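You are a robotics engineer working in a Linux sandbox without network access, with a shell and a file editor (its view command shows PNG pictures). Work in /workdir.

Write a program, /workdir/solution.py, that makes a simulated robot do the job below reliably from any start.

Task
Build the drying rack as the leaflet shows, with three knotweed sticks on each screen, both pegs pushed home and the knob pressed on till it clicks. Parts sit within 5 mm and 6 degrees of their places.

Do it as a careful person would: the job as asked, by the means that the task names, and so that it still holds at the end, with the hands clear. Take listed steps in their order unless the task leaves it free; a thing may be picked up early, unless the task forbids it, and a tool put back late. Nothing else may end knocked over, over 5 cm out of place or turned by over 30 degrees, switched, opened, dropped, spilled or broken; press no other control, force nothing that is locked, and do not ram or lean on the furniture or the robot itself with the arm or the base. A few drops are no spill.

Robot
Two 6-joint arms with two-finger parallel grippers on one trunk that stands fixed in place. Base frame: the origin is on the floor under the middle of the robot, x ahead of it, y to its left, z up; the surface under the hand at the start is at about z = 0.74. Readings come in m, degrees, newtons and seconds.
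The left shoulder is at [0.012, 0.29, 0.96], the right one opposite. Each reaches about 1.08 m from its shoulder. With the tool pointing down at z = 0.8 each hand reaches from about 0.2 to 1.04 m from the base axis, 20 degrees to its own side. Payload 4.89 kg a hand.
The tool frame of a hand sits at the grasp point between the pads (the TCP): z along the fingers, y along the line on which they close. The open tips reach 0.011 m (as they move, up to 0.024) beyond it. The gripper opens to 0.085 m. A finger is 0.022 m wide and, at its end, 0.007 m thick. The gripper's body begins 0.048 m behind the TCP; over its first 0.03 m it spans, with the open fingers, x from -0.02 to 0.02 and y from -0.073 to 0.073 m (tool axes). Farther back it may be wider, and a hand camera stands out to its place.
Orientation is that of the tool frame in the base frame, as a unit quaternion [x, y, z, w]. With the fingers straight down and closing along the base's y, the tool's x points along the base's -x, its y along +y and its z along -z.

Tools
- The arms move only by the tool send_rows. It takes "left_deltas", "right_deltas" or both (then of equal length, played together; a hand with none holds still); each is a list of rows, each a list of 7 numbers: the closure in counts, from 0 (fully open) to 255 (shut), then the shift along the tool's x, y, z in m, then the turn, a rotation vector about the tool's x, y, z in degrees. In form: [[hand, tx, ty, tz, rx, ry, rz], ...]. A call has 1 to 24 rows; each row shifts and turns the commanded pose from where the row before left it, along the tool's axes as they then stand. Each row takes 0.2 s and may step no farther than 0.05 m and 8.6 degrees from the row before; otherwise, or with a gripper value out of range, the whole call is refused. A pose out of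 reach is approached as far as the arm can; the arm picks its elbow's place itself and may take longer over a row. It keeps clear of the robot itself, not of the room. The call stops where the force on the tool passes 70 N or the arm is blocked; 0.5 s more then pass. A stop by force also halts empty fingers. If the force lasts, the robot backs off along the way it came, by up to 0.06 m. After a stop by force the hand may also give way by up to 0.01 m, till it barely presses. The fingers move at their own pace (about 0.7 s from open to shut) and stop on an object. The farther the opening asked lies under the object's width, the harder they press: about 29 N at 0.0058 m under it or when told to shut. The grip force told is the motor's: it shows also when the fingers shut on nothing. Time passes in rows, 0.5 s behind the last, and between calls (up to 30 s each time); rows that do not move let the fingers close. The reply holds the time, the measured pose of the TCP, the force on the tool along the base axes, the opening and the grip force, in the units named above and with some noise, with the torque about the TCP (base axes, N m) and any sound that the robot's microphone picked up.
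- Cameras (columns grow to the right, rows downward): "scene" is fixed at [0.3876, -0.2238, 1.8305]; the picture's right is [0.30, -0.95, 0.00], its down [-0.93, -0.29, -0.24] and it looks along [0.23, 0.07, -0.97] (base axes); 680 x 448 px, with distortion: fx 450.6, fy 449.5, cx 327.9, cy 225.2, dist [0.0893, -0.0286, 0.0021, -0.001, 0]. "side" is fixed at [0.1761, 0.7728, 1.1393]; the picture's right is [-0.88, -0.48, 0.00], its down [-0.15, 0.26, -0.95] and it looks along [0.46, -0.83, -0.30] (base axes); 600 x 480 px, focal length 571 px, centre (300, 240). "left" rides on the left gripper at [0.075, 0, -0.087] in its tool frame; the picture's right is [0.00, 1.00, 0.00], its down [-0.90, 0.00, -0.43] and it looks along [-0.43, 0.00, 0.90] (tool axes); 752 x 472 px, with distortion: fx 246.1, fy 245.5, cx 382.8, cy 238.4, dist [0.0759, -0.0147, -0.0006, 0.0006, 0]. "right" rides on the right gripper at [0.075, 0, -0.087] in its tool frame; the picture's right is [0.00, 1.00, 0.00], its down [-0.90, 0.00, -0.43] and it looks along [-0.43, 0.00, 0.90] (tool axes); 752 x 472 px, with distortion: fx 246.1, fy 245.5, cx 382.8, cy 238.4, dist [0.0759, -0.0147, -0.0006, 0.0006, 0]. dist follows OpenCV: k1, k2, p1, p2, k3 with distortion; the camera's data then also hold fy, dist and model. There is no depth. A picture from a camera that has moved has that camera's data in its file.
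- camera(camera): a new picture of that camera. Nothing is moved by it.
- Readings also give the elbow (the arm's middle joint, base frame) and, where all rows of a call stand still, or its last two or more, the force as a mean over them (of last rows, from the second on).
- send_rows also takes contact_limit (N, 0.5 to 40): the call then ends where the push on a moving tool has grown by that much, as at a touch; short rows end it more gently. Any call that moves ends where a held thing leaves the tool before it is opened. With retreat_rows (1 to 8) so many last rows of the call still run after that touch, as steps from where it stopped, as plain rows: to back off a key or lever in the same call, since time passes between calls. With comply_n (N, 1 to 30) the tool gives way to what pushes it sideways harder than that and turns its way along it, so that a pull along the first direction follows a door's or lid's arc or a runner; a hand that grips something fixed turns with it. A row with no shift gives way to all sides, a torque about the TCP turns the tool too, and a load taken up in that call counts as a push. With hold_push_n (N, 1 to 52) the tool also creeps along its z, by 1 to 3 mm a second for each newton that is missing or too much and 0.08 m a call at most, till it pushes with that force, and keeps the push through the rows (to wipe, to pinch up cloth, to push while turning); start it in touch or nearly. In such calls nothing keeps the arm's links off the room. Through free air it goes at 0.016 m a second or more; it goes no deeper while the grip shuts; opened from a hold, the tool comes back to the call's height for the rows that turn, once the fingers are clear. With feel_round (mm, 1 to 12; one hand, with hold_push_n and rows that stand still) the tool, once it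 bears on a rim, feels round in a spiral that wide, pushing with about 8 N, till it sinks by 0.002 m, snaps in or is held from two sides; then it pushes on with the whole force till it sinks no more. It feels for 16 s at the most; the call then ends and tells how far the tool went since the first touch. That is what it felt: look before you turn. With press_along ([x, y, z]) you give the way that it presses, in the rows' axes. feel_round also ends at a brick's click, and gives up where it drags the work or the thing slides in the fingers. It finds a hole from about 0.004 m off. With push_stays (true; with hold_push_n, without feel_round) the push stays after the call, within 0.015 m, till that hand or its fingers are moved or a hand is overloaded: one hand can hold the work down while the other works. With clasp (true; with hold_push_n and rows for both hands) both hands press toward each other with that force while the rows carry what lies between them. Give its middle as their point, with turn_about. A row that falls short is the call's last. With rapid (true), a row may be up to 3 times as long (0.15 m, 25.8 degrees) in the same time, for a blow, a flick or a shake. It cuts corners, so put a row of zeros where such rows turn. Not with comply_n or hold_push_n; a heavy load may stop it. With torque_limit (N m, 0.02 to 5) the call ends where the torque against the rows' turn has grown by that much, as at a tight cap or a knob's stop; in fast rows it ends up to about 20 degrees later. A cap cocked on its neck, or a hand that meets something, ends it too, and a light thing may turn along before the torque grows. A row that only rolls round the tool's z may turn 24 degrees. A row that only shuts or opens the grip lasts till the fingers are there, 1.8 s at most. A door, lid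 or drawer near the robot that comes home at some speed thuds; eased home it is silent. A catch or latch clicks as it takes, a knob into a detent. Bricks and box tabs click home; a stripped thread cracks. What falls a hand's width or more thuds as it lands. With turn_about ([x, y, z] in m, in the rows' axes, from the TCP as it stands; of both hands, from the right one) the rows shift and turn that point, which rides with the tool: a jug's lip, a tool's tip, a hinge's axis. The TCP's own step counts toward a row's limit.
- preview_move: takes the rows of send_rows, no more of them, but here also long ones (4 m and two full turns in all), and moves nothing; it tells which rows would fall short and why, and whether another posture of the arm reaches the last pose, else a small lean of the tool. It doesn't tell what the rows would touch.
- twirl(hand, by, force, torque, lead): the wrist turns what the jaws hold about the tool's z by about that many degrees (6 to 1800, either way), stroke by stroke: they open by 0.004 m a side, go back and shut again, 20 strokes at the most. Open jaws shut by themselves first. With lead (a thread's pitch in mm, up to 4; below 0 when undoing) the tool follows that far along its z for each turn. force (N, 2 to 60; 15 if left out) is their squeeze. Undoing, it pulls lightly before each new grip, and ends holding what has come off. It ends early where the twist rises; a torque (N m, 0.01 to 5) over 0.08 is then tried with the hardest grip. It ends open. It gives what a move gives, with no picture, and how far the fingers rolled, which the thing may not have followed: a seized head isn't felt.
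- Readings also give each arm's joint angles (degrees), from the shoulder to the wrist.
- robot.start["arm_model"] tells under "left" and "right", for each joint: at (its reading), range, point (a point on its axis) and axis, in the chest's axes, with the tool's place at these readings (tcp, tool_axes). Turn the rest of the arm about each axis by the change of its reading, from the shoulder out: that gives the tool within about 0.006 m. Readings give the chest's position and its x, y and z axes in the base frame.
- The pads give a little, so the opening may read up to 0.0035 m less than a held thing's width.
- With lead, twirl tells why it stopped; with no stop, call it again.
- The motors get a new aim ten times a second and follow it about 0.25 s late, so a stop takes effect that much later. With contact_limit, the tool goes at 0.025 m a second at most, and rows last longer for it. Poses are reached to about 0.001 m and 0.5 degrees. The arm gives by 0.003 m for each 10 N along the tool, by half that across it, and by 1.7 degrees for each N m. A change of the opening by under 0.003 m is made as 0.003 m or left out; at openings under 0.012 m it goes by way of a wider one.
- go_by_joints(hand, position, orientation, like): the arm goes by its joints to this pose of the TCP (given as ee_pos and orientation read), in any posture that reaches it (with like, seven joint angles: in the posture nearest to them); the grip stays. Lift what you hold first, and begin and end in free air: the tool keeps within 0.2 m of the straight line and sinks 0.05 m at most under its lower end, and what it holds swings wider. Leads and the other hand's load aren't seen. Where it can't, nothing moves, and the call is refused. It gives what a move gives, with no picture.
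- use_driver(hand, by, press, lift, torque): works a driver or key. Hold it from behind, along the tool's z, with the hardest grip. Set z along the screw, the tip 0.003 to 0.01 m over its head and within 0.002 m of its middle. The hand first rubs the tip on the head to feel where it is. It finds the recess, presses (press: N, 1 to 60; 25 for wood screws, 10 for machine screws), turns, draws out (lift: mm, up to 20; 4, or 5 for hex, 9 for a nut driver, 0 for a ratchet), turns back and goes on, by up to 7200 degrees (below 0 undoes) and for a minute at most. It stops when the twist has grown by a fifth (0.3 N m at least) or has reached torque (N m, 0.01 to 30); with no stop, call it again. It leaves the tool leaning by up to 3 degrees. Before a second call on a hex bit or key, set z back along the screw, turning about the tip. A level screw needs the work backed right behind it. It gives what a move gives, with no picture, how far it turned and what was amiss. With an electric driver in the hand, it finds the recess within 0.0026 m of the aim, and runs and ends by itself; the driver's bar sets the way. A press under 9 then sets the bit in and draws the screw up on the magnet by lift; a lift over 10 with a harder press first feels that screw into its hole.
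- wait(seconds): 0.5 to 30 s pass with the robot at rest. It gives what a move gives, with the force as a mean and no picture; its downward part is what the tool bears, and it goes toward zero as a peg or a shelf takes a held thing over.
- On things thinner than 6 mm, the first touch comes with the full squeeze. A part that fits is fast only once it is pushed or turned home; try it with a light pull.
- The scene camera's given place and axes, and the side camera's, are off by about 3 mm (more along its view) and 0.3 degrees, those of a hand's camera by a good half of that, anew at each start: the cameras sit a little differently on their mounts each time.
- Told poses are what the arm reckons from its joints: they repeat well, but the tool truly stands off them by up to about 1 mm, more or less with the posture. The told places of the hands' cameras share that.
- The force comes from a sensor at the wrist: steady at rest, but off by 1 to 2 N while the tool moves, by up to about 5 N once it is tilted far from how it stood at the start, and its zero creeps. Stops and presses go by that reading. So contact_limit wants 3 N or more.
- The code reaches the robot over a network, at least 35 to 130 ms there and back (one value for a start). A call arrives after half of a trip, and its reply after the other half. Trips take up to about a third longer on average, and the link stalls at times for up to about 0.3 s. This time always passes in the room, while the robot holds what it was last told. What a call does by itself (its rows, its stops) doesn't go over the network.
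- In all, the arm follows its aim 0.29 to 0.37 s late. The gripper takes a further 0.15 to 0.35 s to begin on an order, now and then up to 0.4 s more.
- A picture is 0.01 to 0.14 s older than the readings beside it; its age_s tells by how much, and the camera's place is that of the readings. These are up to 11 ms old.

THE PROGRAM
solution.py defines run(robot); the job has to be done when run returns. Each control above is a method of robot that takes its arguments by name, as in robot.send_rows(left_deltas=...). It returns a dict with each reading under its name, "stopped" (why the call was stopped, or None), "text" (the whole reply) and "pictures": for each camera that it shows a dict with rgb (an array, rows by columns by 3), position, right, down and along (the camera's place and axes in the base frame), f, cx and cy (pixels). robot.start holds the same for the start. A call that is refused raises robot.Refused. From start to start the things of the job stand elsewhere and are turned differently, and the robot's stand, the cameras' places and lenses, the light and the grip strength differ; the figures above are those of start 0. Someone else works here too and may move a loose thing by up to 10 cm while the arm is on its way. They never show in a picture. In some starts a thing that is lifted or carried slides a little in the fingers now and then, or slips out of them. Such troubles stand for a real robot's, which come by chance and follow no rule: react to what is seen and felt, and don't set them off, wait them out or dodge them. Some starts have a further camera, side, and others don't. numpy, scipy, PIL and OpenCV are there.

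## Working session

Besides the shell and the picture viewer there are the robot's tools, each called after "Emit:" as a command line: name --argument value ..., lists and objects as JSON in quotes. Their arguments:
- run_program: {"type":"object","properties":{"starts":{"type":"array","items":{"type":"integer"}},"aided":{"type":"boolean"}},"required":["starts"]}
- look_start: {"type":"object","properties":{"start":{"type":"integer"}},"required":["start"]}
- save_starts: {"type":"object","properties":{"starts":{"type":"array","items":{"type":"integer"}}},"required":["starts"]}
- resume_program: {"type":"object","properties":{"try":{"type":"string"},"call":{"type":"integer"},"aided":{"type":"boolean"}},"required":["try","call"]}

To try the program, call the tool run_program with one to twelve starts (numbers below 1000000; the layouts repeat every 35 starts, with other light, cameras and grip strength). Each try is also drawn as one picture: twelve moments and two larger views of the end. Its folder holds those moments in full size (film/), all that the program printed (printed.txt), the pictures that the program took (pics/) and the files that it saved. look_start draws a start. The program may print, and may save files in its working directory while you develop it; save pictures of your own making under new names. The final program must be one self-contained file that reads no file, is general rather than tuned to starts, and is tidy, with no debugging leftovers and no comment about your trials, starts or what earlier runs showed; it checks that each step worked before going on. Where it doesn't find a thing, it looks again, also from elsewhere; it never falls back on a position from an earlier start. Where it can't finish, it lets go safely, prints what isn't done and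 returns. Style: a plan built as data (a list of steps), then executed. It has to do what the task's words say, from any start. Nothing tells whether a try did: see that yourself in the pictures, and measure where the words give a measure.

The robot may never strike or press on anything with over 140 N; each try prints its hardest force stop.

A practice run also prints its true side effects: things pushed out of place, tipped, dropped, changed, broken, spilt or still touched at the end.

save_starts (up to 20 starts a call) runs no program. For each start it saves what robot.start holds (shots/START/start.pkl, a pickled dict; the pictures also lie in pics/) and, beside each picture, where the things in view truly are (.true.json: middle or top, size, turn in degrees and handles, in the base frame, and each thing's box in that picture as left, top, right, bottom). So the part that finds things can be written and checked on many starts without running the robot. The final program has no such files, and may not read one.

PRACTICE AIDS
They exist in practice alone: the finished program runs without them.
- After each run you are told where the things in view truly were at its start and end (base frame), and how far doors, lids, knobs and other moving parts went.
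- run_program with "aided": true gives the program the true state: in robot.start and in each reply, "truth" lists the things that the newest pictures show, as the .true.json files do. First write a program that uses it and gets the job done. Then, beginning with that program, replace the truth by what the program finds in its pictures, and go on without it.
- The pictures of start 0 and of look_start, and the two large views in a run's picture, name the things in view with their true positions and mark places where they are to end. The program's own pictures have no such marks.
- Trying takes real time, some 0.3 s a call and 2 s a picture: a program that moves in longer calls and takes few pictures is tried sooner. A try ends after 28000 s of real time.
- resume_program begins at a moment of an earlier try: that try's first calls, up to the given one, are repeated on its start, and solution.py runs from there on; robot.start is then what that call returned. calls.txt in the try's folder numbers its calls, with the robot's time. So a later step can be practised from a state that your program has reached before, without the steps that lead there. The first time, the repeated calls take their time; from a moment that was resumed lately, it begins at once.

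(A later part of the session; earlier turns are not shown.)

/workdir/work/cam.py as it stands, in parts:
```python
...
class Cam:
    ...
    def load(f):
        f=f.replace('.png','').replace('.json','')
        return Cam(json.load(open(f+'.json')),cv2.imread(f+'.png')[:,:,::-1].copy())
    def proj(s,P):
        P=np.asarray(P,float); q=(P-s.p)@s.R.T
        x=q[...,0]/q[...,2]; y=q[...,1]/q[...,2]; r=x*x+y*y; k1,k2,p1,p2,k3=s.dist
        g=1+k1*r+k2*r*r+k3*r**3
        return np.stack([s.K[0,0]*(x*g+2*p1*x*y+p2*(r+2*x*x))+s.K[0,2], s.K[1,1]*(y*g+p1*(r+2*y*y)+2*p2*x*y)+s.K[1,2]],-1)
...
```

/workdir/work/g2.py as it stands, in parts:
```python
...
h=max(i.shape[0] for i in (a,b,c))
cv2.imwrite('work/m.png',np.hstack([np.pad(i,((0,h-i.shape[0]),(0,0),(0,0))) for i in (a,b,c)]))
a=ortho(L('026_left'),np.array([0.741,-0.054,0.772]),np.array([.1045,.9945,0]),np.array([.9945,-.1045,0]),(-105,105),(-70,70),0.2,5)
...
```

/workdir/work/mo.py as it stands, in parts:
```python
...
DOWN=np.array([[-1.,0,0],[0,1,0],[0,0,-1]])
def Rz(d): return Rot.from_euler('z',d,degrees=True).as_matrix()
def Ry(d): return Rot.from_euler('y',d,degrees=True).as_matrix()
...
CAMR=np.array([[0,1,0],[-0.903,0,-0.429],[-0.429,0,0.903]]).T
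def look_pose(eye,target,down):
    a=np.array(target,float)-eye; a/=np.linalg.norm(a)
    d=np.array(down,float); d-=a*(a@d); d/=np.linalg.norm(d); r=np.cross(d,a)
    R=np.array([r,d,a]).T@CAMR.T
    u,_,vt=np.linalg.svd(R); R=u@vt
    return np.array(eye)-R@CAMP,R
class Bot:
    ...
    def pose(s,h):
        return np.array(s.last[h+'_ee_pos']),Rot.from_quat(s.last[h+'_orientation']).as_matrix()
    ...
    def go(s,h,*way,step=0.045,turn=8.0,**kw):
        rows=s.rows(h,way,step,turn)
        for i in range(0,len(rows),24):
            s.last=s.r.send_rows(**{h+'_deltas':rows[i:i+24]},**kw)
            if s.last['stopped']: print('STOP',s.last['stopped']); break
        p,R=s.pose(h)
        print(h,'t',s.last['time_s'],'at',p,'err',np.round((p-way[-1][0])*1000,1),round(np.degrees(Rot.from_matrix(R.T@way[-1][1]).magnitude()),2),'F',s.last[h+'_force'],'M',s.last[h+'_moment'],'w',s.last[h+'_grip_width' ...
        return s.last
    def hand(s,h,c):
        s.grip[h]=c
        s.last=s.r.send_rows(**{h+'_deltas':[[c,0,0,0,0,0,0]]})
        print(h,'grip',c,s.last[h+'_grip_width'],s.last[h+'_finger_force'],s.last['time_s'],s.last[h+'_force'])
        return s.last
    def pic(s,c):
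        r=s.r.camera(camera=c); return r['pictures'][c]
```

Emit:
run_program --starts '[0,1,2,3,4,5,6,7,8,9,10,11]'

```text
start 0: the program ran to its end; ended at 11 s after 10 calls; force stops 0; side effects: none; picture: runs/007_start0/film.png
truly, at the start (base frame, m): drying rack base middle [0.741, -0.054, 0.756], turned -96.0 degrees; rack side middle [0.585, -0.444, 0.848], turned -90.0 degrees; rack side middle [0.735, -0.436, 0.848], turned 90.0 degrees; top rail middle [0.619, -0.366, 0.755], turned 179.0 degrees; peeled knotweed stick middle [0.535, -0.255, 0.757], turned -90.0 degrees; peeled knotweed stick middle [0.566, -0.255, 0.757], turned -90.0 degrees; peeled knotweed stick middle [0.597, -0.255, 0.757], turned -90.0 degrees; peeled knotweed stick middle [0.628, -0.255, 0.757], turned -90.0 degrees; peeled knotweed stick middle [0.905, -0.336, 0.748], turned -36.0 degrees; peeled knotweed stick middle [0.69, -0.255, 0.757], turned -90.0 degrees; peeled knotweed stick middle [0.592, -0.142, 0.748], turned 43.0 degrees; peeled knotweed stick middle [0.752, -0.255, 0.757], turned -90.0 degrees; peeled knotweed stick middle [0.783, -0.255, 0.757], turned -90.0 degrees; slatted screen middle [0.556, 0.111, 0.76], turned 28.0 degrees; slatted screen middle [0.73, 0.15, 0.76], turned -90.0 degrees; slatted screen middle [0.73, 0.303, 0.76], turned -90.0 degrees
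truly, at the end (base frame, m): drying rack base middle [0.741, -0.054, 0.756], turned -96.0 degrees; rack side middle [0.585, -0.444, 0.848], turned -90.0 degrees; rack side middle [0.735, -0.436, 0.848], turned 90.0 degrees; top rail middle [0.619, -0.366, 0.755], turned 179.0 degrees; peeled knotweed stick middle [0.535, -0.255, 0.757], turned -90.0 degrees; peeled knotweed stick middle [0.566, -0.255, 0.757], turned -90.0 degrees; peeled knotweed stick middle [0.597, -0.255, 0.757], turned -90.0 degrees; peeled knotweed stick middle [0.628, -0.255, 0.757], turned -90.0 degrees; peeled knotweed stick middle [0.905, -0.336, 0.748], turned -36.0 degrees; peeled knotweed stick middle [0.69, -0.255, 0.757], turned -90.0 degrees; peeled knotweed stick middle [0.592, -0.142, 0.748], turned 43.0 degrees; peeled knotweed stick middle [0.752, -0.255, 0.757], turned -90.0 degrees; peeled knotweed stick middle [0.783, -0.255, 0.757], turned -90.0 degrees; slatted screen middle [0.556, 0.111, 0.76], turned 28.0 degrees; slatted screen middle [0.73, 0.15, 0.76], turned -90.0 degrees; slatted screen middle [0.73, 0.303, 0.76], turned -90.0 degrees

start 1: the program ran to its end; ended at 10 s after 10 calls; force stops 0; side effects: none; picture: runs/007_start1/film.png
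truly, at the start (base frame, m): drying rack base middle [0.673, -0.144, 0.756], turned 6.0 degrees; rack side middle [0.535, -0.544, 0.848], turned -90.0 degrees; rack side middle [0.685, -0.536, 0.848], turned 90.0 degrees; top rail middle [0.61, -0.465, 0.755], turned 0.0 degrees; peeled knotweed stick middle [0.533, -0.612, 0.748], turned -170.0 degrees; peeled knotweed stick middle [0.498, -0.261, 0.753], turned -112.0 degrees; peeled knotweed stick middle [0.547, -0.355, 0.757], turned -90.0 degrees; peeled knotweed stick middle [0.578, -0.355, 0.757], turned -90.0 degrees; peeled knotweed stick middle [0.609, -0.355, 0.757], turned -90.0 degrees; peeled knotweed stick middle [0.64, -0.355, 0.757], turned -90.0 degrees; peeled knotweed stick middle [0.671, -0.355, 0.757], turned -90.0 degrees; peeled knotweed stick middle [0.784, -0.284, 0.748], turned 91.0 degrees; peeled knotweed stick middle [0.616, -0.26, 0.748], turned 26.0 degrees; slatted screen middle [0.52, 0.034, 0.76], turned -1.0 degrees; slatted screen middle [0.671, 0.038, 0.76], turned -91.0 degrees; slatted screen middle [0.725, 0.204, 0.76], turned 88.0 degrees
truly, at the end (base frame, m): drying rack base middle [0.673, -0.144, 0.756], turned 6.0 degrees; rack side middle [0.535, -0.544, 0.848], turned -90.0 degrees; rack side middle [0.685, -0.536, 0.848], turned 90.0 degrees; top rail middle [0.61, -0.465, 0.755], turned 0.0 degrees; peeled knotweed stick middle [0.533, -0.612, 0.748], turned -170.0 degrees; peeled knotweed stick middle [0.498, -0.261, 0.753], turned -112.0 degrees; peeled knotweed stick middle [0.547, -0.355, 0.757], turned -90.0 degrees; peeled knotweed stick middle [0.578, -0.355, 0.757], turned -90.0 degrees; peeled knotweed stick middle [0.609, -0.355, 0.757], turned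 -90.0 degrees; peeled knotweed stick middle [0.64, -0.355, 0.757], turned -90.0 degrees; peeled knotweed stick middle [0.671, -0.355, 0.757], turned -90.0 degrees; peeled knotweed stick middle [0.784, -0.284, 0.748], turned 91.0 degrees; peeled knotweed stick middle [0.616, -0.26, 0.748], turned 26.0 degrees; slatted screen middle [0.52, 0.034, 0.76], turned -1.0 degrees; slatted screen middle [0.671, 0.038, 0.76], turned -91.0 degrees; slatted screen middle [0.725, 0.204, 0.76], turned 88.0 degrees

start 2: the program ran to its end; ended at 11 s after 10 calls; force stops 0; side effects: none; picture: runs/007_start2/film.png
truly, at the start (base frame, m): drying rack base middle [0.639, -0.087, 0.756], turned -93.0 degrees; rack side middle [0.535, -0.494, 0.848], turned -90.0 degrees; rack side middle [0.685, -0.486, 0.848], turned 90.0 degrees; top rail middle [0.61, -0.415, 0.755], turned 0.0 degrees; peeled knotweed stick middle [0.621, -0.555, 0.748], turned 175.0 degrees; peeled knotweed stick middle [0.516, -0.305, 0.757], turned -90.0 degrees; peeled knotweed stick middle [0.502, -0.224, 0.748], turned 179.0 degrees; peeled knotweed stick middle [0.578, -0.305, 0.757], turned -90.0 degrees; peeled knotweed stick middle [0.798, -0.263, 0.748], turned 80.0 degrees; peeled knotweed stick middle [0.64, -0.305, 0.757], turned -90.0 degrees; peeled knotweed stick middle [0.671, -0.305, 0.757], turned -90.0 degrees; peeled knotweed stick middle [0.702, -0.305, 0.757], turned -90.0 degrees; peeled knotweed stick middle [0.733, -0.305, 0.757], turned -90.0 degrees; slatted screen middle [0.541, 0.111, 0.76], turned -91.0 degrees; slatted screen middle [0.688, 0.109, 0.76], turned -91.0 degrees; slatted screen middle [0.689, 0.262, 0.76], turned -91.0 degrees
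truly, at the end (base frame, m): drying rack base middle [0.639, -0.087, 0.756], turned -93.0 degrees; rack side middle [0.535, -0.494, 0.848], turned -90.0 degrees; rack side middle [0.685, -0.486, 0.848], turned 90.0 degrees; top rail middle [0.61, -0.415, 0.755], turned 0.0 degrees; peeled knotweed stick middle [0.621, -0.555, 0.748], turned 175.0 degrees; peeled knotweed stick middle [0.516, -0.305, 0.757], turned -90.0 degrees; peeled knotweed stick middle [0.502, -0.224, 0.748], turned 179.0 degrees; peeled knotweed stick middle [0.578, -0.305, 0.757], turned -90.0 degrees; peeled knotweed stick middle [0.798, -0.263, 0.748], turned 80.0 degrees; peeled knotweed stick middle [0.64, -0.305, 0.757], turned -90.0 degrees; peeled knotweed stick middle [0.671, -0.305, 0.757], turned -90.0 degrees; peeled knotweed stick middle [0.702, -0.305, 0.757], turned -90.0 degrees; peeled knotweed stick middle [0.733, -0.305, 0.757], turned -90.0 degrees; slatted screen middle [0.541, 0.111, 0.76], turned -91.0 degrees; slatted screen middle [0.688, 0.109, 0.76], turned -91.0 degrees; slatted screen middle [0.689, 0.262, 0.76], turned -91.0 degrees

start 3: the program ran to its end; ended at 12 s after 10 calls; force stops 0; side effects: none; picture: runs/007_start3/film.png
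truly, at the start (base frame, m): drying rack base middle [0.674, -0.069, 0.756], turned 92.0 degrees; rack side middle [0.529, -0.453, 0.848], turned -88.0 degrees; rack side middle [0.678, -0.441, 0.848], turned 92.0 degrees; top rail middle [0.601, -0.372, 0.755], turned 2.0 degrees; peeled knotweed stick middle [0.473, -0.266, 0.757], turned -88.0 degrees; peeled knotweed stick middle [0.504, -0.265, 0.757], turned -88.0 degrees; peeled knotweed stick middle [0.543, -0.131, 0.748], turned 1.0 degrees; peeled knotweed stick middle [0.566, -0.263, 0.757], turned -88.0 degrees; peeled knotweed stick middle [0.495, -0.018, 0.748], turned 120.0 degrees; peeled knotweed stick middle [0.628, -0.261, 0.757], turned -88.0 degrees; peeled knotweed stick middle [0.659, -0.26, 0.757], turned -88.0 degrees; peeled knotweed stick middle [0.69, -0.259, 0.757], turned -88.0 degrees; peeled knotweed stick middle [0.721, -0.258, 0.757], turned -88.0 degrees; slatted screen middle [0.505, 0.115, 0.76], turned 1.0 degrees; slatted screen middle [0.686, 0.139, 0.76], turned -92.0 degrees; slatted screen middle [0.691, 0.292, 0.76], turned -92.0 degrees
truly, at the end (base frame, m): drying rack base middle [0.674, -0.069, 0.756], turned 92.0 degrees; rack side middle [0.529, -0.453, 0.848], turned -88.0 degrees; rack side middle [0.678, -0.441, 0.848], turned 92.0 degrees; top rail middle [0.601, -0.372, 0.755], turned 2.0 degrees; peeled knotweed stick middle [0.473, -0.266, 0.757], turned -88.0 degrees; peeled knotweed stick middle [0.504, -0.265, 0.757], turned -88.0 degrees; peeled knotweed stick middle [0.543, -0.131, 0.748], turned 1.0 degrees; peeled knotweed stick middle [0.566, -0.263, 0.757], turned -88.0 degrees; peeled knotweed stick middle [0.495, -0.018, 0.748], turned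 120.0 degrees; peeled knotweed stick middle [0.628, -0.261, 0.757], turned -88.0 degrees; peeled knotweed stick middle [0.659, -0.26, 0.757], turned -88.0 degrees; peeled knotweed stick middle [0.69, -0.259, 0.757], turned -88.0 degrees; peeled knotweed stick middle [0.721, -0.258, 0.757], turned -88.0 degrees; slatted screen middle [0.505, 0.115, 0.76], turned 1.0 degrees; slatted screen middle [0.686, 0.139, 0.76], turned -92.0 degrees; slatted screen middle [0.691, 0.292, 0.76], turned -92.0 degrees

start 4: the program ran to its end; ended at 10 s after 10 calls; force stops 0; side effects: none; picture: runs/007_start4/film.png
truly, at the start (base frame, m): drying rack base middle [0.757, -0.01, 0.756], turned -94.0 degrees; rack side middle [0.585, -0.394, 0.848], turned -90.0 degrees; rack side middle [0.735, -0.386, 0.848], turned 90.0 degrees; top rail middle [0.683, -0.333, 0.755], turned 177.0 degrees; peeled knotweed stick middle [0.535, -0.205, 0.757], turned -90.0 degrees; peeled knotweed stick middle [0.566, -0.205, 0.757], turned -90.0 degrees; peeled knotweed stick middle [0.612, -0.096, 0.748], turned 171.0 degrees; peeled knotweed stick middle [0.823, -0.271, 0.748], turned -94.0 degrees; peeled knotweed stick middle [0.659, -0.205, 0.757], turned -90.0 degrees; peeled knotweed stick middle [0.69, -0.205, 0.757], turned -90.0 degrees; peeled knotweed stick middle [0.966, -0.272, 0.748], turned -76.0 degrees; peeled knotweed stick middle [0.752, -0.205, 0.757], turned -90.0 degrees; peeled knotweed stick middle [0.783, -0.205, 0.757], turned -90.0 degrees; slatted screen middle [0.548, 0.169, 0.76], turned -17.0 degrees; slatted screen middle [0.73, 0.2, 0.76], turned -90.0 degrees; slatted screen middle [0.73, 0.353, 0.76], turned -90.0 degrees
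truly, at the end (base frame, m): drying rack base middle [0.757, -0.01, 0.756], turned -94.0 degrees; rack side middle [0.585, -0.394, 0.848], turned -90.0 degrees; rack side middle [0.735, -0.386, 0.848], turned 90.0 degrees; top rail middle [0.683, -0.333, 0.755], turned 177.0 degrees; peeled knotweed stick middle [0.535, -0.205, 0.757], turned -90.0 degrees; peeled knotweed stick middle [0.566, -0.205, 0.757], turned -90.0 degrees; peeled knotweed stick middle [0.612, -0.096, 0.748], turned 171.0 degrees; peeled knotweed stick middle [0.823, -0.271, 0.748], turned -94.0 degrees; peeled knotweed stick middle [0.659, -0.205, 0.757], turned -90.0 degrees; peeled knotweed stick middle [0.69, -0.205, 0.757], turned -90.0 degrees; peeled knotweed stick middle [0.966, -0.272, 0.748], turned -76.0 degrees; peeled knotweed stick middle [0.752, -0.205, 0.757], turned -90.0 degrees; peeled knotweed stick middle [0.783, -0.205, 0.757], turned -90.0 degrees; slatted screen middle [0.548, 0.169, 0.76], turned -17.0 degrees; slatted screen middle [0.73, 0.2, 0.76], turned -90.0 degrees; slatted screen middle [0.73, 0.353, 0.76], turned -90.0 degrees

start 5: the program ran to its end; ended at 12 s after 10 calls; force stops 0; side effects: none; picture: runs/007_start5/film.png
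truly, at the start (base frame, m): drying rack base middle [0.677, -0.062, 0.756], turned 87.0 degrees; rack side middle [0.508, -0.448, 0.848], turned -92.0 degrees; rack side middle [0.658, -0.446, 0.848], turned 88.0 degrees; top rail middle [0.586, -0.372, 0.755], turned -2.0 degrees; peeled knotweed stick middle [0.47, -0.048, 0.748], turned -54.0 degrees; peeled knotweed stick middle [0.496, -0.259, 0.757], turned -92.0 degrees; peeled knotweed stick middle [0.527, -0.26, 0.757], turned -92.0 degrees; peeled knotweed stick middle [0.504, -0.16, 0.748], turned 158.0 degrees; peeled knotweed stick middle [0.589, -0.262, 0.757], turned -92.0 degrees; peeled knotweed stick middle [0.62, -0.263, 0.757], turned -92.0 degrees; peeled knotweed stick middle [0.651, -0.264, 0.757], turned -92.0 degrees; peeled knotweed stick middle [0.682, -0.266, 0.757], turned -92.0 degrees; peeled knotweed stick middle [0.753, -0.321, 0.755], turned -21.0 degrees; slatted screen middle [0.518, 0.113, 0.76], turned 5.0 degrees; slatted screen middle [0.68, 0.15, 0.76], turned -90.0 degrees; slatted screen middle [0.662, 0.318, 0.76], turned 87.0 degrees
truly, at the end (base frame, m): drying rack base middle [0.677, -0.062, 0.756], turned 87.0 degrees; rack side middle [0.508, -0.448, 0.848], turned -92.0 degrees; rack side middle [0.658, -0.446, 0.848], turned 88.0 degrees; top rail middle [0.586, -0.372, 0.755], turned -2.0 degrees; peeled knotweed stick middle [0.47, -0.048, 0.748], turned -54.0 degrees; peeled knotweed stick middle [0.496, -0.259, 0.757], turned -92.0 degrees; peeled knotweed stick middle [0.527, -0.26, 0.757], turned -92.0 degrees; peeled knotweed stick middle [0.504, -0.16, 0.748], turned 158.0 degrees; peeled knotweed stick middle [0.589, -0.262, 0.757], turned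 -92.0 degrees; peeled knotweed stick middle [0.62, -0.263, 0.757], turned -92.0 degrees; peeled knotweed stick middle [0.651, -0.264, 0.757], turned -92.0 degrees; peeled knotweed stick middle [0.682, -0.266, 0.757], turned -92.0 degrees; peeled knotweed stick middle [0.753, -0.321, 0.755], turned -21.0 degrees; slatted screen middle [0.518, 0.113, 0.76], turned 5.0 degrees; slatted screen middle [0.68, 0.15, 0.76], turned -90.0 degrees; slatted screen middle [0.662, 0.318, 0.76], turned 87.0 degrees

start 6: the program ran to its end; ended at 10 s after 10 calls; force stops 0; side effects: none; picture: runs/007_start6/film.png
truly, at the start (base frame, m): drying rack base middle [0.771, -0.05, 0.756], turned -92.0 degrees; rack side middle [0.61, -0.464, 0.848], turned -88.0 degrees; rack side middle [0.759, -0.452, 0.848], turned 92.0 degrees; top rail middle [0.683, -0.383, 0.755], turned 2.0 degrees; peeled knotweed stick middle [0.495, -0.182, 0.748], turned 80.0 degrees; peeled knotweed stick middle [0.586, -0.276, 0.757], turned -88.0 degrees; peeled knotweed stick middle [0.617, -0.275, 0.757], turned -88.0 degrees; peeled knotweed stick middle [0.648, -0.274, 0.757], turned -88.0 degrees; peeled knotweed stick middle [0.679, -0.273, 0.757], turned -88.0 degrees; peeled knotweed stick middle [0.71, -0.273, 0.757], turned -88.0 degrees; peeled knotweed stick middle [0.741, -0.272, 0.757], turned -88.0 degrees; peeled knotweed stick middle [0.772, -0.271, 0.757], turned -88.0 degrees; peeled knotweed stick middle [0.803, -0.27, 0.757], turned -88.0 degrees; slatted screen middle [0.553, 0.063, 0.759], turned -41.0 degrees; slatted screen middle [0.73, 0.15, 0.76], turned -90.0 degrees; slatted screen middle [0.73, 0.303, 0.76], turned -90.0 degrees
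truly, at the end (base frame, m): drying rack base middle [0.771, -0.05, 0.756], turned -92.0 degrees; rack side middle [0.61, -0.464, 0.848], turned -88.0 degrees; rack side middle [0.759, -0.452, 0.848], turned 92.0 degrees; top rail middle [0.683, -0.383, 0.755], turned 2.0 degrees; peeled knotweed stick middle [0.495, -0.182, 0.748], turned 80.0 degrees; peeled knotweed stick middle [0.586, -0.276, 0.757], turned -88.0 degrees; peeled knotweed stick middle [0.617, -0.275, 0.757], turned -88.0 degrees; peeled knotweed stick middle [0.648, -0.274, 0.757], turned -88.0 degrees; peeled knotweed stick middle [0.679, -0.273, 0.757], turned -88.0 degrees; peeled knotweed stick middle [0.71, -0.273, 0.757], turned -88.0 degrees; peeled knotweed stick middle [0.741, -0.272, 0.757], turned -88.0 degrees; peeled knotweed stick middle [0.772, -0.271, 0.757], turned -88.0 degrees; peeled knotweed stick middle [0.803, -0.27, 0.757], turned -88.0 degrees; slatted screen middle [0.553, 0.063, 0.759], turned -41.0 degrees; slatted screen middle [0.73, 0.15, 0.76], turned -90.0 degrees; slatted screen middle [0.73, 0.303, 0.76], turned -90.0 degrees

start 7: the program ran to its end; ended at 11 s after 10 calls; force stops 0; side effects: none; picture: runs/007_start7/film.png
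truly, at the start (base frame, m): drying rack base middle [0.654, -0.18, 0.756], turned -21.0 degrees; rack side middle [0.535, -0.544, 0.848], turned -90.0 degrees; rack side middle [0.685, -0.536, 0.848], turned 90.0 degrees; top rail middle [0.567, -0.465, 0.755], turned 179.0 degrees; peeled knotweed stick middle [0.485, -0.355, 0.757], turned -90.0 degrees; peeled knotweed stick middle [0.516, -0.355, 0.757], turned -90.0 degrees; peeled knotweed stick middle [0.547, -0.355, 0.757], turned -90.0 degrees; peeled knotweed stick middle [0.578, -0.355, 0.757], turned -90.0 degrees; peeled knotweed stick middle [0.839, -0.423, 0.748], turned 145.0 degrees; peeled knotweed stick middle [0.64, -0.355, 0.757], turned -90.0 degrees; peeled knotweed stick middle [0.671, -0.355, 0.757], turned -90.0 degrees; peeled knotweed stick middle [0.702, -0.355, 0.757], turned -90.0 degrees; peeled knotweed stick middle [0.733, -0.355, 0.757], turned -90.0 degrees; slatted screen middle [0.525, 0.053, 0.76], turned -91.0 degrees; slatted screen middle [0.699, 0.004, 0.76], turned -171.0 degrees; slatted screen middle [0.675, 0.203, 0.76], turned -91.0 degrees
truly, at the end (base frame, m): drying rack base middle [0.654, -0.18, 0.756], turned -21.0 degrees; rack side middle [0.535, -0.544, 0.848], turned -90.0 degrees; rack side middle [0.685, -0.536, 0.848], turned 90.0 degrees; top rail middle [0.567, -0.465, 0.755], turned 179.0 degrees; peeled knotweed stick middle [0.485, -0.355, 0.757], turned -90.0 degrees; peeled knotweed stick middle [0.516, -0.355, 0.757], turned -90.0 degrees; peeled knotweed stick middle [0.547, -0.355, 0.757], turned -90.0 degrees; peeled knotweed stick middle [0.578, -0.355, 0.757], turned -90.0 degrees; peeled knotweed stick middle [0.839, -0.423,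 0.748], turned 145.0 degrees; peeled knotweed stick middle [0.64, -0.355, 0.757], turned -90.0 degrees; peeled knotweed stick middle [0.671, -0.355, 0.757], turned -90.0 degrees; peeled knotweed stick middle [0.702, -0.355, 0.757], turned -90.0 degrees; peeled knotweed stick middle [0.733, -0.355, 0.757], turned -90.0 degrees; slatted screen middle [0.525, 0.053, 0.76], turned -91.0 degrees; slatted screen middle [0.699, 0.004, 0.76], turned -171.0 degrees; slatted screen middle [0.675, 0.203, 0.76], turned -91.0 degrees

start 8: the program ran to its end; ended at 10 s after 10 calls; force stops 0; side effects: none; picture: runs/007_start8/film.png
truly, at the start (base frame, m): drying rack base middle [0.753, -0.044, 0.756], turned 172.0 degrees; rack side middle [0.635, -0.394, 0.848], turned -90.0 degrees; rack side middle [0.785, -0.386, 0.848], turned 90.0 degrees; top rail middle [0.66, -0.331, 0.755], turned 173.0 degrees; peeled knotweed stick middle [0.609, -0.484, 0.748], turned -56.0 degrees; peeled knotweed stick middle [0.744, 0.078, 0.748], turned 159.0 degrees; peeled knotweed stick middle [0.647, -0.205, 0.757], turned -90.0 degrees; peeled knotweed stick middle [0.678, -0.205, 0.757], turned -90.0 degrees; peeled knotweed stick middle [0.709, -0.205, 0.757], turned -90.0 degrees; peeled knotweed stick middle [0.74, -0.205, 0.757], turned -90.0 degrees; peeled knotweed stick middle [0.771, -0.205, 0.757], turned -90.0 degrees; peeled knotweed stick middle [0.898, -0.29, 0.748], turned 106.0 degrees; peeled knotweed stick middle [0.833, -0.205, 0.757], turned -90.0 degrees; slatted screen middle [0.633, 0.2, 0.76], turned -90.0 degrees; slatted screen middle [0.78, 0.2, 0.76], turned -90.0 degrees; slatted screen middle [0.78, 0.353, 0.76], turned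 -90.0 degrees
truly, at the end (base frame, m): drying rack base middle [0.753, -0.044, 0.756], turned 172.0 degrees; rack side middle [0.635, -0.394, 0.848], turned -90.0 degrees; rack side middle [0.785, -0.386, 0.848], turned 90.0 degrees; top rail middle [0.66, -0.331, 0.755], turned 173.0 degrees; peeled knotweed stick middle [0.609, -0.484, 0.748], turned -56.0 degrees; peeled knotweed stick middle [0.744, 0.078, 0.748], turned 159.0 degrees; peeled knotweed stick middle [0.647, -0.205, 0.757], turned -90.0 degrees; peeled knotweed stick middle [0.678, -0.205, 0.757], turned -90.0 degrees; peeled knotweed stick middle [0.709, -0.205, 0.757], turned -90.0 degrees; peeled knotweed stick middle [0.74, -0.205, 0.757], turned -90.0 degrees; peeled knotweed stick middle [0.771, -0.205, 0.757], turned -90.0 degrees; peeled knotweed stick middle [0.898, -0.29, 0.748], turned 106.0 degrees; peeled knotweed stick middle [0.833, -0.205, 0.757], turned -90.0 degrees; slatted screen middle [0.633, 0.2, 0.76], turned -90.0 degrees; slatted screen middle [0.78, 0.2, 0.76], turned -90.0 degrees; slatted screen middle [0.78, 0.353, 0.76], turned -90.0 degrees

start 9: the program ran to its end; ended at 10 s after 10 calls; force stops 0; side effects: none; picture: runs/007_start9/film.png
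truly, at the start (base frame, m): drying rack base middle [0.696, -0.01, 0.756], turned -98.0 degrees; rack side middle [0.585, -0.394, 0.848], turned -90.0 degrees; rack side middle [0.735, -0.386, 0.848], turned 90.0 degrees; top rail middle [0.66, -0.315, 0.755], turned 0.0 degrees; peeled knotweed stick middle [0.535, -0.205, 0.757], turned -90.0 degrees; peeled knotweed stick middle [0.566, -0.205, 0.757], turned -90.0 degrees; peeled knotweed stick middle [0.597, -0.205, 0.757], turned -90.0 degrees; peeled knotweed stick middle [0.628, -0.205, 0.757], turned -90.0 degrees; peeled knotweed stick middle [0.659, -0.205, 0.757], turned -90.0 degrees; peeled knotweed stick middle [0.69, -0.205, 0.757], turned -90.0 degrees; peeled knotweed stick middle [0.721, -0.205, 0.757], turned -90.0 degrees; peeled knotweed stick middle [0.857, -0.26, 0.748], turned 91.0 degrees; peeled knotweed stick middle [0.807, -0.069, 0.748], turned 104.0 degrees; slatted screen middle [0.594, 0.195, 0.76], turned -87.0 degrees; slatted screen middle [0.741, 0.203, 0.76], turned -87.0 degrees; slatted screen middle [0.783, 0.368, 0.76], turned 5.0 degrees
truly, at the end (base frame, m): drying rack base middle [0.696, -0.01, 0.756], turned -98.0 degrees; rack side middle [0.585, -0.394, 0.848], turned -90.0 degrees; rack side middle [0.735, -0.386, 0.848], turned 90.0 degrees; top rail middle [0.66, -0.315, 0.755], turned 0.0 degrees; peeled knotweed stick middle [0.535, -0.205, 0.757], turned -90.0 degrees; peeled knotweed stick middle [0.566, -0.205, 0.757], turned -90.0 degrees; peeled knotweed stick middle [0.597, -0.205, 0.757], turned -90.0 degrees; peeled knotweed stick middle [0.628, -0.205, 0.757], turned -90.0 degrees; peeled knotweed stick middle [0.659, -0.205, 0.757], turned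 -90.0 degrees; peeled knotweed stick middle [0.69, -0.205, 0.757], turned -90.0 degrees; peeled knotweed stick middle [0.721, -0.205, 0.757], turned -90.0 degrees; peeled knotweed stick middle [0.857, -0.26, 0.748], turned 91.0 degrees; peeled knotweed stick middle [0.807, -0.069, 0.748], turned 104.0 degrees; slatted screen middle [0.594, 0.195, 0.76], turned -87.0 degrees; slatted screen middle [0.741, 0.203, 0.76], turned -87.0 degrees; slatted screen middle [0.783, 0.368, 0.76], turned 5.0 degrees

start 10: the program ran to its end; ended at 11 s after 10 calls; force stops 0; side effects: none; picture: runs/007_start10/film.png
truly, at the start (base frame, m): drying rack base middle [0.673, 0.004, 0.756], turned -94.0 degrees; rack side middle [0.49, -0.408, 0.848], turned -89.0 degrees; rack side middle [0.64, -0.398, 0.848], turned 91.0 degrees; top rail middle [0.564, -0.328, 0.755], turned 1.0 degrees; peeled knotweed stick middle [0.397, -0.319, 0.748], turned 93.0 degrees; peeled knotweed stick middle [0.469, -0.22, 0.757], turned -89.0 degrees; peeled knotweed stick middle [0.5, -0.219, 0.757], turned -89.0 degrees; peeled knotweed stick middle [0.531, -0.219, 0.757], turned -89.0 degrees; peeled knotweed stick middle [0.562, -0.218, 0.757], turned -89.0 degrees; peeled knotweed stick middle [0.593, -0.218, 0.757], turned -89.0 degrees; peeled knotweed stick middle [0.531, -0.094, 0.748], turned 156.0 degrees; peeled knotweed stick middle [0.655, -0.217, 0.757], turned -89.0 degrees; peeled knotweed stick middle [0.755, -0.321, 0.753], turned -148.0 degrees; slatted screen middle [0.462, 0.107, 0.759], turned -88.0 degrees; slatted screen middle [0.63, 0.2, 0.76], turned -90.0 degrees; slatted screen middle [0.63, 0.353, 0.76], turned -90.0 degrees
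truly, at the end (base frame, m): drying rack base middle [0.673, 0.004, 0.756], turned -94.0 degrees; rack side middle [0.49, -0.408, 0.848], turned -89.0 degrees; rack side middle [0.64, -0.398, 0.848], turned 91.0 degrees; top rail middle [0.564, -0.328, 0.755], turned 1.0 degrees; peeled knotweed stick middle [0.397, -0.319, 0.748], turned 93.0 degrees; peeled knotweed stick middle [0.469, -0.22, 0.757], turned -89.0 degrees; peeled knotweed stick middle [0.5, -0.219, 0.757], turned -89.0 degrees; peeled knotweed stick middle [0.531, -0.219, 0.757], turned -89.0 degrees; peeled knotweed stick middle [0.562, -0.218, 0.757], turned -89.0 degrees; peeled knotweed stick middle [0.593, -0.218, 0.757], turned -89.0 degrees; peeled knotweed stick middle [0.531, -0.094, 0.748], turned 156.0 degrees; peeled knotweed stick middle [0.655, -0.217, 0.757], turned -89.0 degrees; peeled knotweed stick middle [0.755, -0.321, 0.753], turned -148.0 degrees; slatted screen middle [0.462, 0.107, 0.759], turned -88.0 degrees; slatted screen middle [0.63, 0.2, 0.76], turned -90.0 degrees; slatted screen middle [0.63, 0.353, 0.76], turned -90.0 degrees

start 11: the program ran to its end; ended at 10 s after 10 calls; force stops 0; side effects: none; picture: runs/007_start11/film.png
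truly, at the start (base frame, m): drying rack base middle [0.685, -0.16, 0.756], turned -90.0 degrees; rack side middle [0.525, -0.561, 0.848], turned -92.0 degrees; rack side middle [0.675, -0.557, 0.848], turned 88.0 degrees; top rail middle [0.602, -0.484, 0.755], turned -2.0 degrees; peeled knotweed stick middle [0.464, -0.1, 0.748], turned 5.0 degrees; peeled knotweed stick middle [0.511, -0.371, 0.757], turned -92.0 degrees; peeled knotweed stick middle [0.542, -0.372, 0.757], turned -92.0 degrees; peeled knotweed stick middle [0.573, -0.373, 0.757], turned -92.0 degrees; peeled knotweed stick middle [0.604, -0.374, 0.757], turned -92.0 degrees; peeled knotweed stick middle [0.635, -0.375, 0.757], turned -92.0 degrees; peeled knotweed stick middle [0.565, -0.241, 0.748], turned 63.0 degrees; peeled knotweed stick middle [0.697, -0.377, 0.757], turned -92.0 degrees; peeled knotweed stick middle [0.801, -0.407, 0.748], turned 106.0 degrees; slatted screen middle [0.555, 0.039, 0.76], turned -89.0 degrees; slatted screen middle [0.702, 0.043, 0.76], turned -89.0 degrees; slatted screen middle [0.698, 0.196, 0.76], turned -89.0 degrees
truly, at the end (base frame, m): drying rack base middle [0.685, -0.16, 0.756], turned -90.0 degrees; rack side middle [0.525, -0.561, 0.848], turned -92.0 degrees; rack side middle [0.675, -0.557, 0.848], turned 88.0 degrees; top rail middle [0.602, -0.484, 0.755], turned -2.0 degrees; peeled knotweed stick middle [0.464, -0.1, 0.748], turned 5.0 degrees; peeled knotweed stick middle [0.511, -0.371, 0.757], turned -92.0 degrees; peeled knotweed stick middle [0.542, -0.372, 0.757], turned -92.0 degrees; peeled knotweed stick middle [0.573, -0.373, 0.757], turned -92.0 degrees; peeled knotweed stick middle [0.604, -0.374, 0.757], turned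 -92.0 degrees; peeled knotweed stick middle [0.635, -0.375, 0.757], turned -92.0 degrees; peeled knotweed stick middle [0.565, -0.241, 0.748], turned 63.0 degrees; peeled knotweed stick middle [0.697, -0.377, 0.757], turned -92.0 degrees; peeled knotweed stick middle [0.801, -0.407, 0.748], turned 106.0 degrees; slatted screen middle [0.555, 0.039, 0.76], turned -89.0 degrees; slatted screen middle [0.702, 0.043, 0.76], turned -89.0 degrees; slatted screen middle [0.698, 0.196, 0.76], turned -89.0 degrees
```

```bash
cd /workdir; ls runs/007_start1/pics/*.png | tr '\n' ' '; cat > work/g3.py <<'E'
import sys,glob; sys.path.insert(0,'work')
from cam import *
ims=[]
for s in range(12):
    fs=sorted(glob.glob(f'runs/007_start{s}/pics/*left.png')); c=Cam.load(fs[-1])
    U,V=np.meshgrid(np.arange(0.56,-0.0,-0.00115),np.arange(0.95,0.37,-0.00115))
    uv=c.proj(np.dstack([V,U,0*U+0.752])).astype(np.float32)
    im=cv2.remap(c.rgb[:,:,::-1],uv[...,0],uv[...,1],cv2.INTER_CUBIC); cv2.putText(im,str(s),(5,25),0,0.8,(0,255,255),2); ims.append(im)
cv2.imwrite('work/m.png',np.vstack([np.hstack(ims[i:i+4]) for i in (0,4,8)]))
E
python3 work/g3.py
```

```text
runs/007_start1/pics/000_left.png runs/007_start1/pics/000_right.png runs/007_start1/pics/000_scene.png runs/007_start1/pics/000_side.png runs/007_start1/pics/002_left.png runs/007_start1/pics/003_right.png runs/007_start1/pics/005_left.png runs/007_start1/pics/006_right.png runs/007_start1/pics/009_right.png runs/007_start1/pics/011_scene.png 
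```

View /workdir/work/m.png

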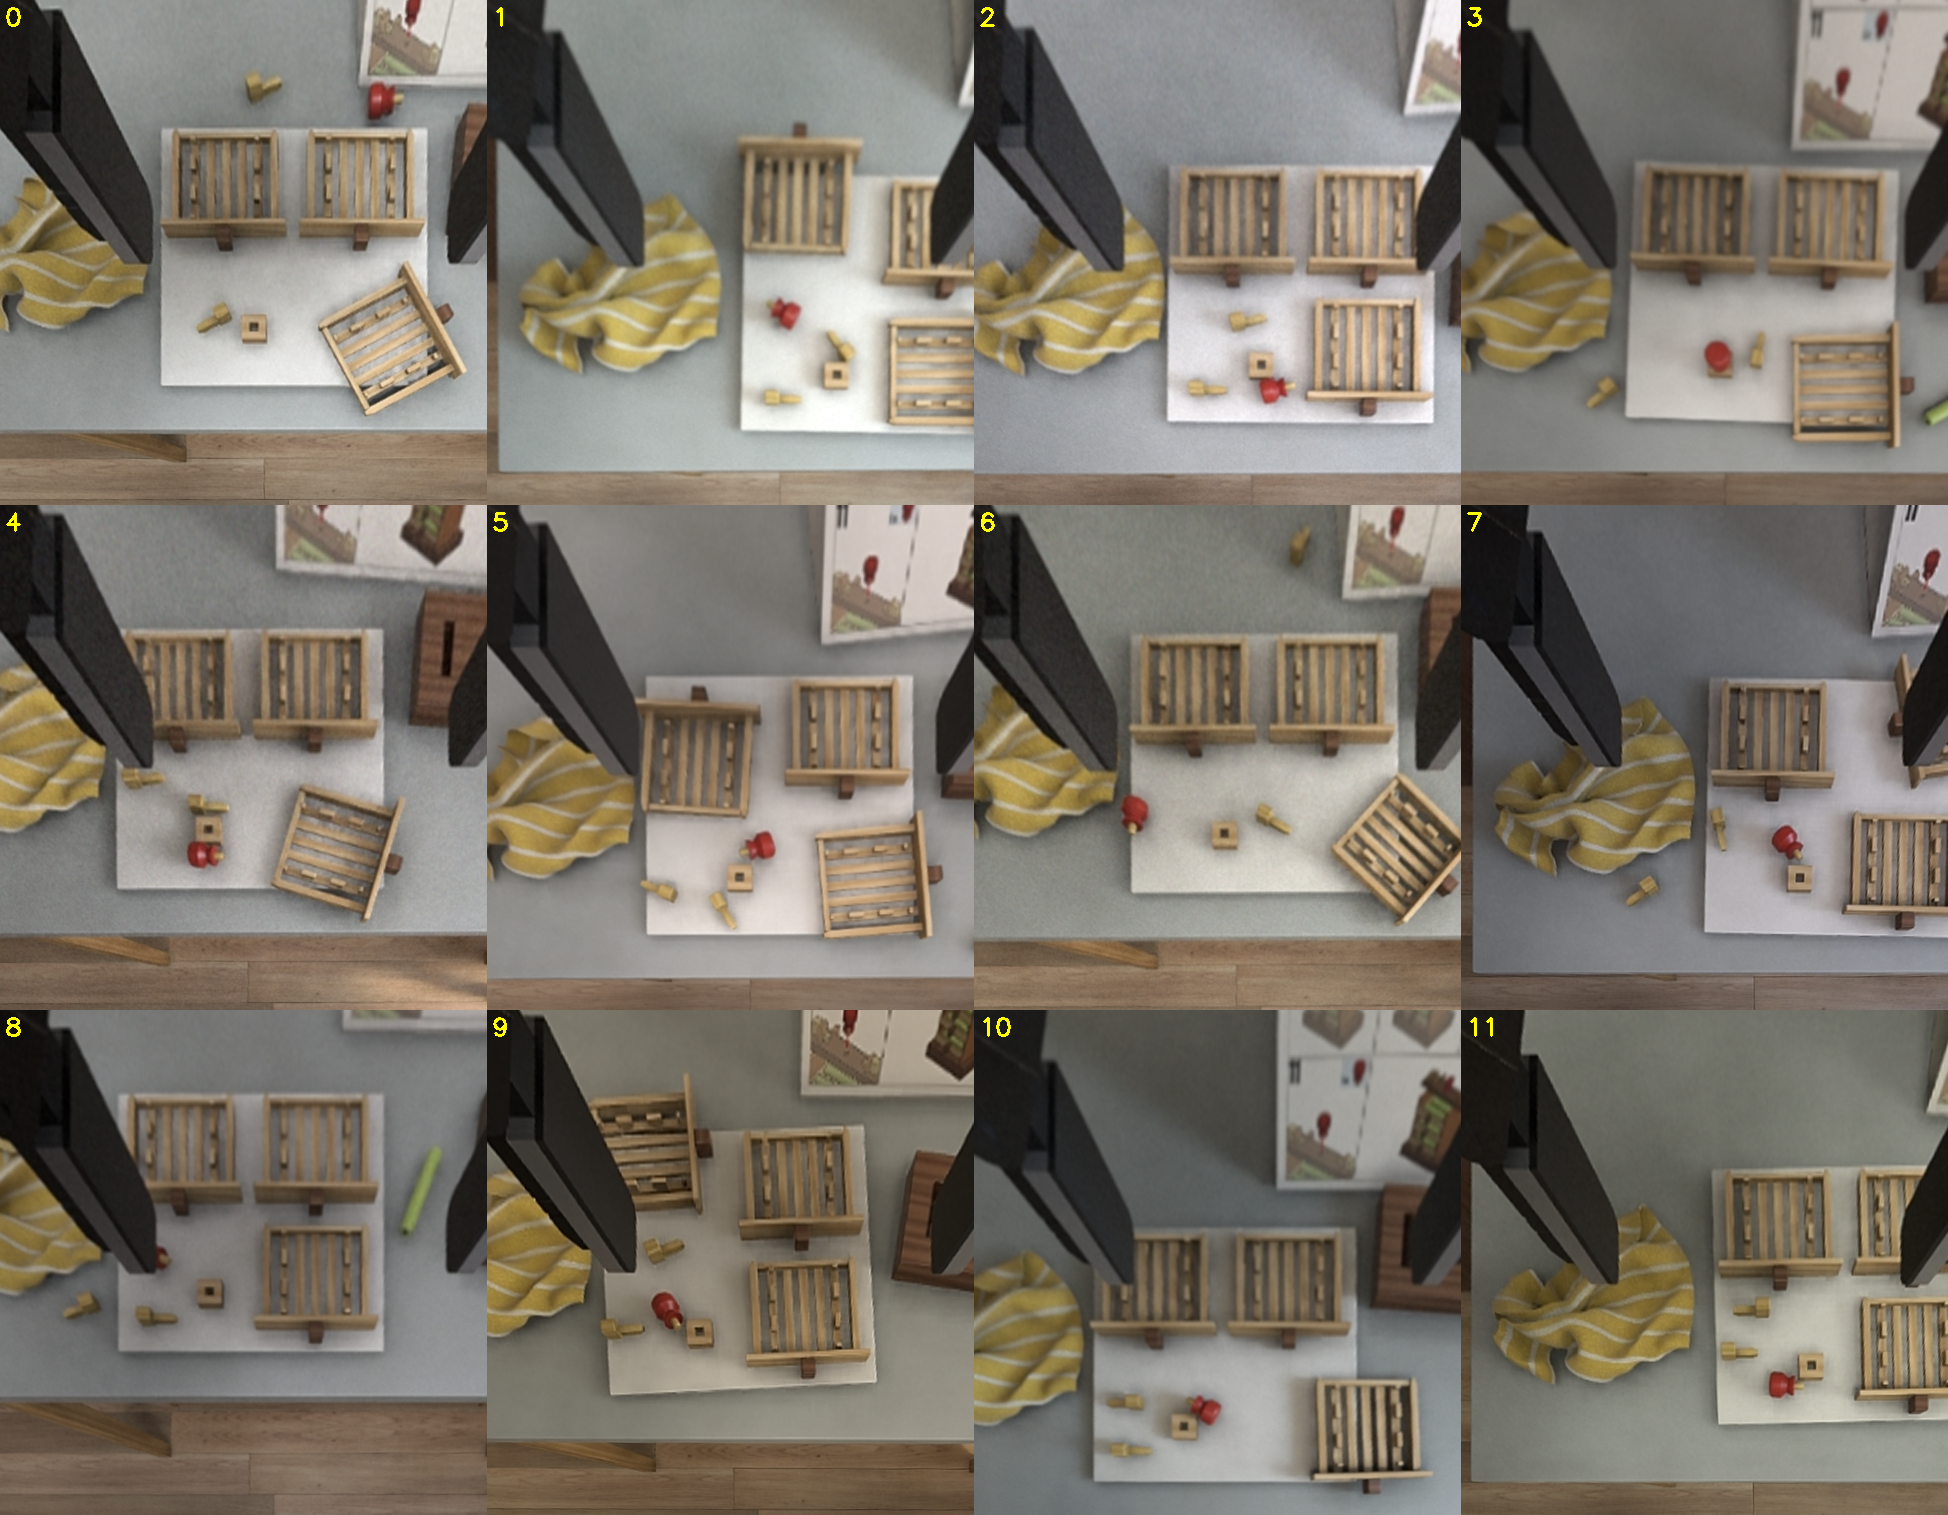

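```bash
cd /workdir
cat > solution.py <<'E'
import sys,os
sys.path.insert(0,'/workdir/work')
from mo import *
import pickle
def run(robot):
    b=Bot(robot); h='right'
    def rep(tag,pic=False):
        p,R=b.pose(h); s=f"{tag} t{b.last['time_s']} {np.round(p*1000,1)} {np.round(Rot.from_matrix(R@DOWN.T).as_rotvec(degrees=True),2)}"
        if pic:
            c=b.pic(h); C=np.array([c['right'],c['down'],c['along']]).T
            s+=f" cam {np.round(R.T@(c['position']-p)*1000,1)} {np.round(Rot.from_matrix(R.T@C@CAMR.T).as_rotvec(degrees=True),2)}"
        print(s)
    def send(rows,**k): b.last=robot.send_rows(right_deltas=rows,**k)
    rep('s',1)
    send([[0,0.02,0.03,0,0,0,0]]*3); rep('mv',1)
    for i in range(3): send([[0]*7]); rep('zero',i==2)
    for i in range(4): send([[0,0.0003,0,0,0,0,0]]); rep('x.3')
    for i in range(4): send([[0,-0.0003,0,0,0,0,0]]); rep('-x.3')
    for i in range(3): send([[0,0,0.0003,0,0,0,0]]); rep('y.3')
    for i in range(3): send([[0,0,0,0,0.15,0,0]]); rep('rx.15')
    for i in range(3): send([[0,0,0,0,-0.15,0,0]]); rep('-rx.15')
    b.last=robot.wait(seconds=1); rep('wait',1)
    b.go(h,([0.6,-0.3,1.05],Rz(80)@DOWN)); rep('a',1)
    b.go(h,([0.7,-0.1,1.0],Rz(-80)@DOWN)); rep('b',1)
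    # take the near side
    S=np.array([0.585,-0.440,0.947])
    b.go(h,(S+[0,0,0.08],DOWN)); b.hand(h,150); b.pic(h)
    b.go(h,(S+[0,0,-0.002],DOWN),contact_limit=8); b.pic(h); b.hand(h,255); b.pic(h)
    b.go(h,(S+[0,0,0.05],DOWN),step=0.008); b.pic(h)
    P=np.array([0.58,-0.12,1.10]); b.go('left',([0.55,0.3,1.1],DOWN))
    b.go(h,(P,DOWN)); b.pic(h); print(robot.wait(seconds=1)['right_force'])
    T=P+[0,0,-0.165]; eye=T+[0,0.14,0.0]
    b.go('left',look_pose(eye,T+[0,0,0.02],[0,0,1])); b.pic('left')
    b.go(h,(P,Rz(-90)@DOWN)); b.go('left',look_pose(eye+[0,0.04,0],T+[0,0,0.02],[0,0,1])); b.pic('left')
    b.go(h,(P+[0,-0.05,0],Rz(-90)@DOWN))
    b.go('left',([0.55,0.3,1.0],DOWN))
    # pick the peg and the knob
    b.hand('left',150); Q=Rz(90+30)@DOWN
    for t,yaw in (([0.586,0.304,0.755],30),([0.586,0.304,0.755],120),([0.586,0.304,0.755],-60),([0.856,0.269,0.746],0),([0.835,0.125,0.75],0),([0.835,0.125,0.75],-90)):
        R=Rz(yaw)@Ry(-10)@DOWN
        p=np.array(t)-R@[0.035,0,0.045]
        p0,R0=b.pose('left'); b.go('left',(p0+[0,0,0.03],R0),(p+[0,0,0.03],R),(p,R)); b.pic('left')
E
```

```text
(no output)
```

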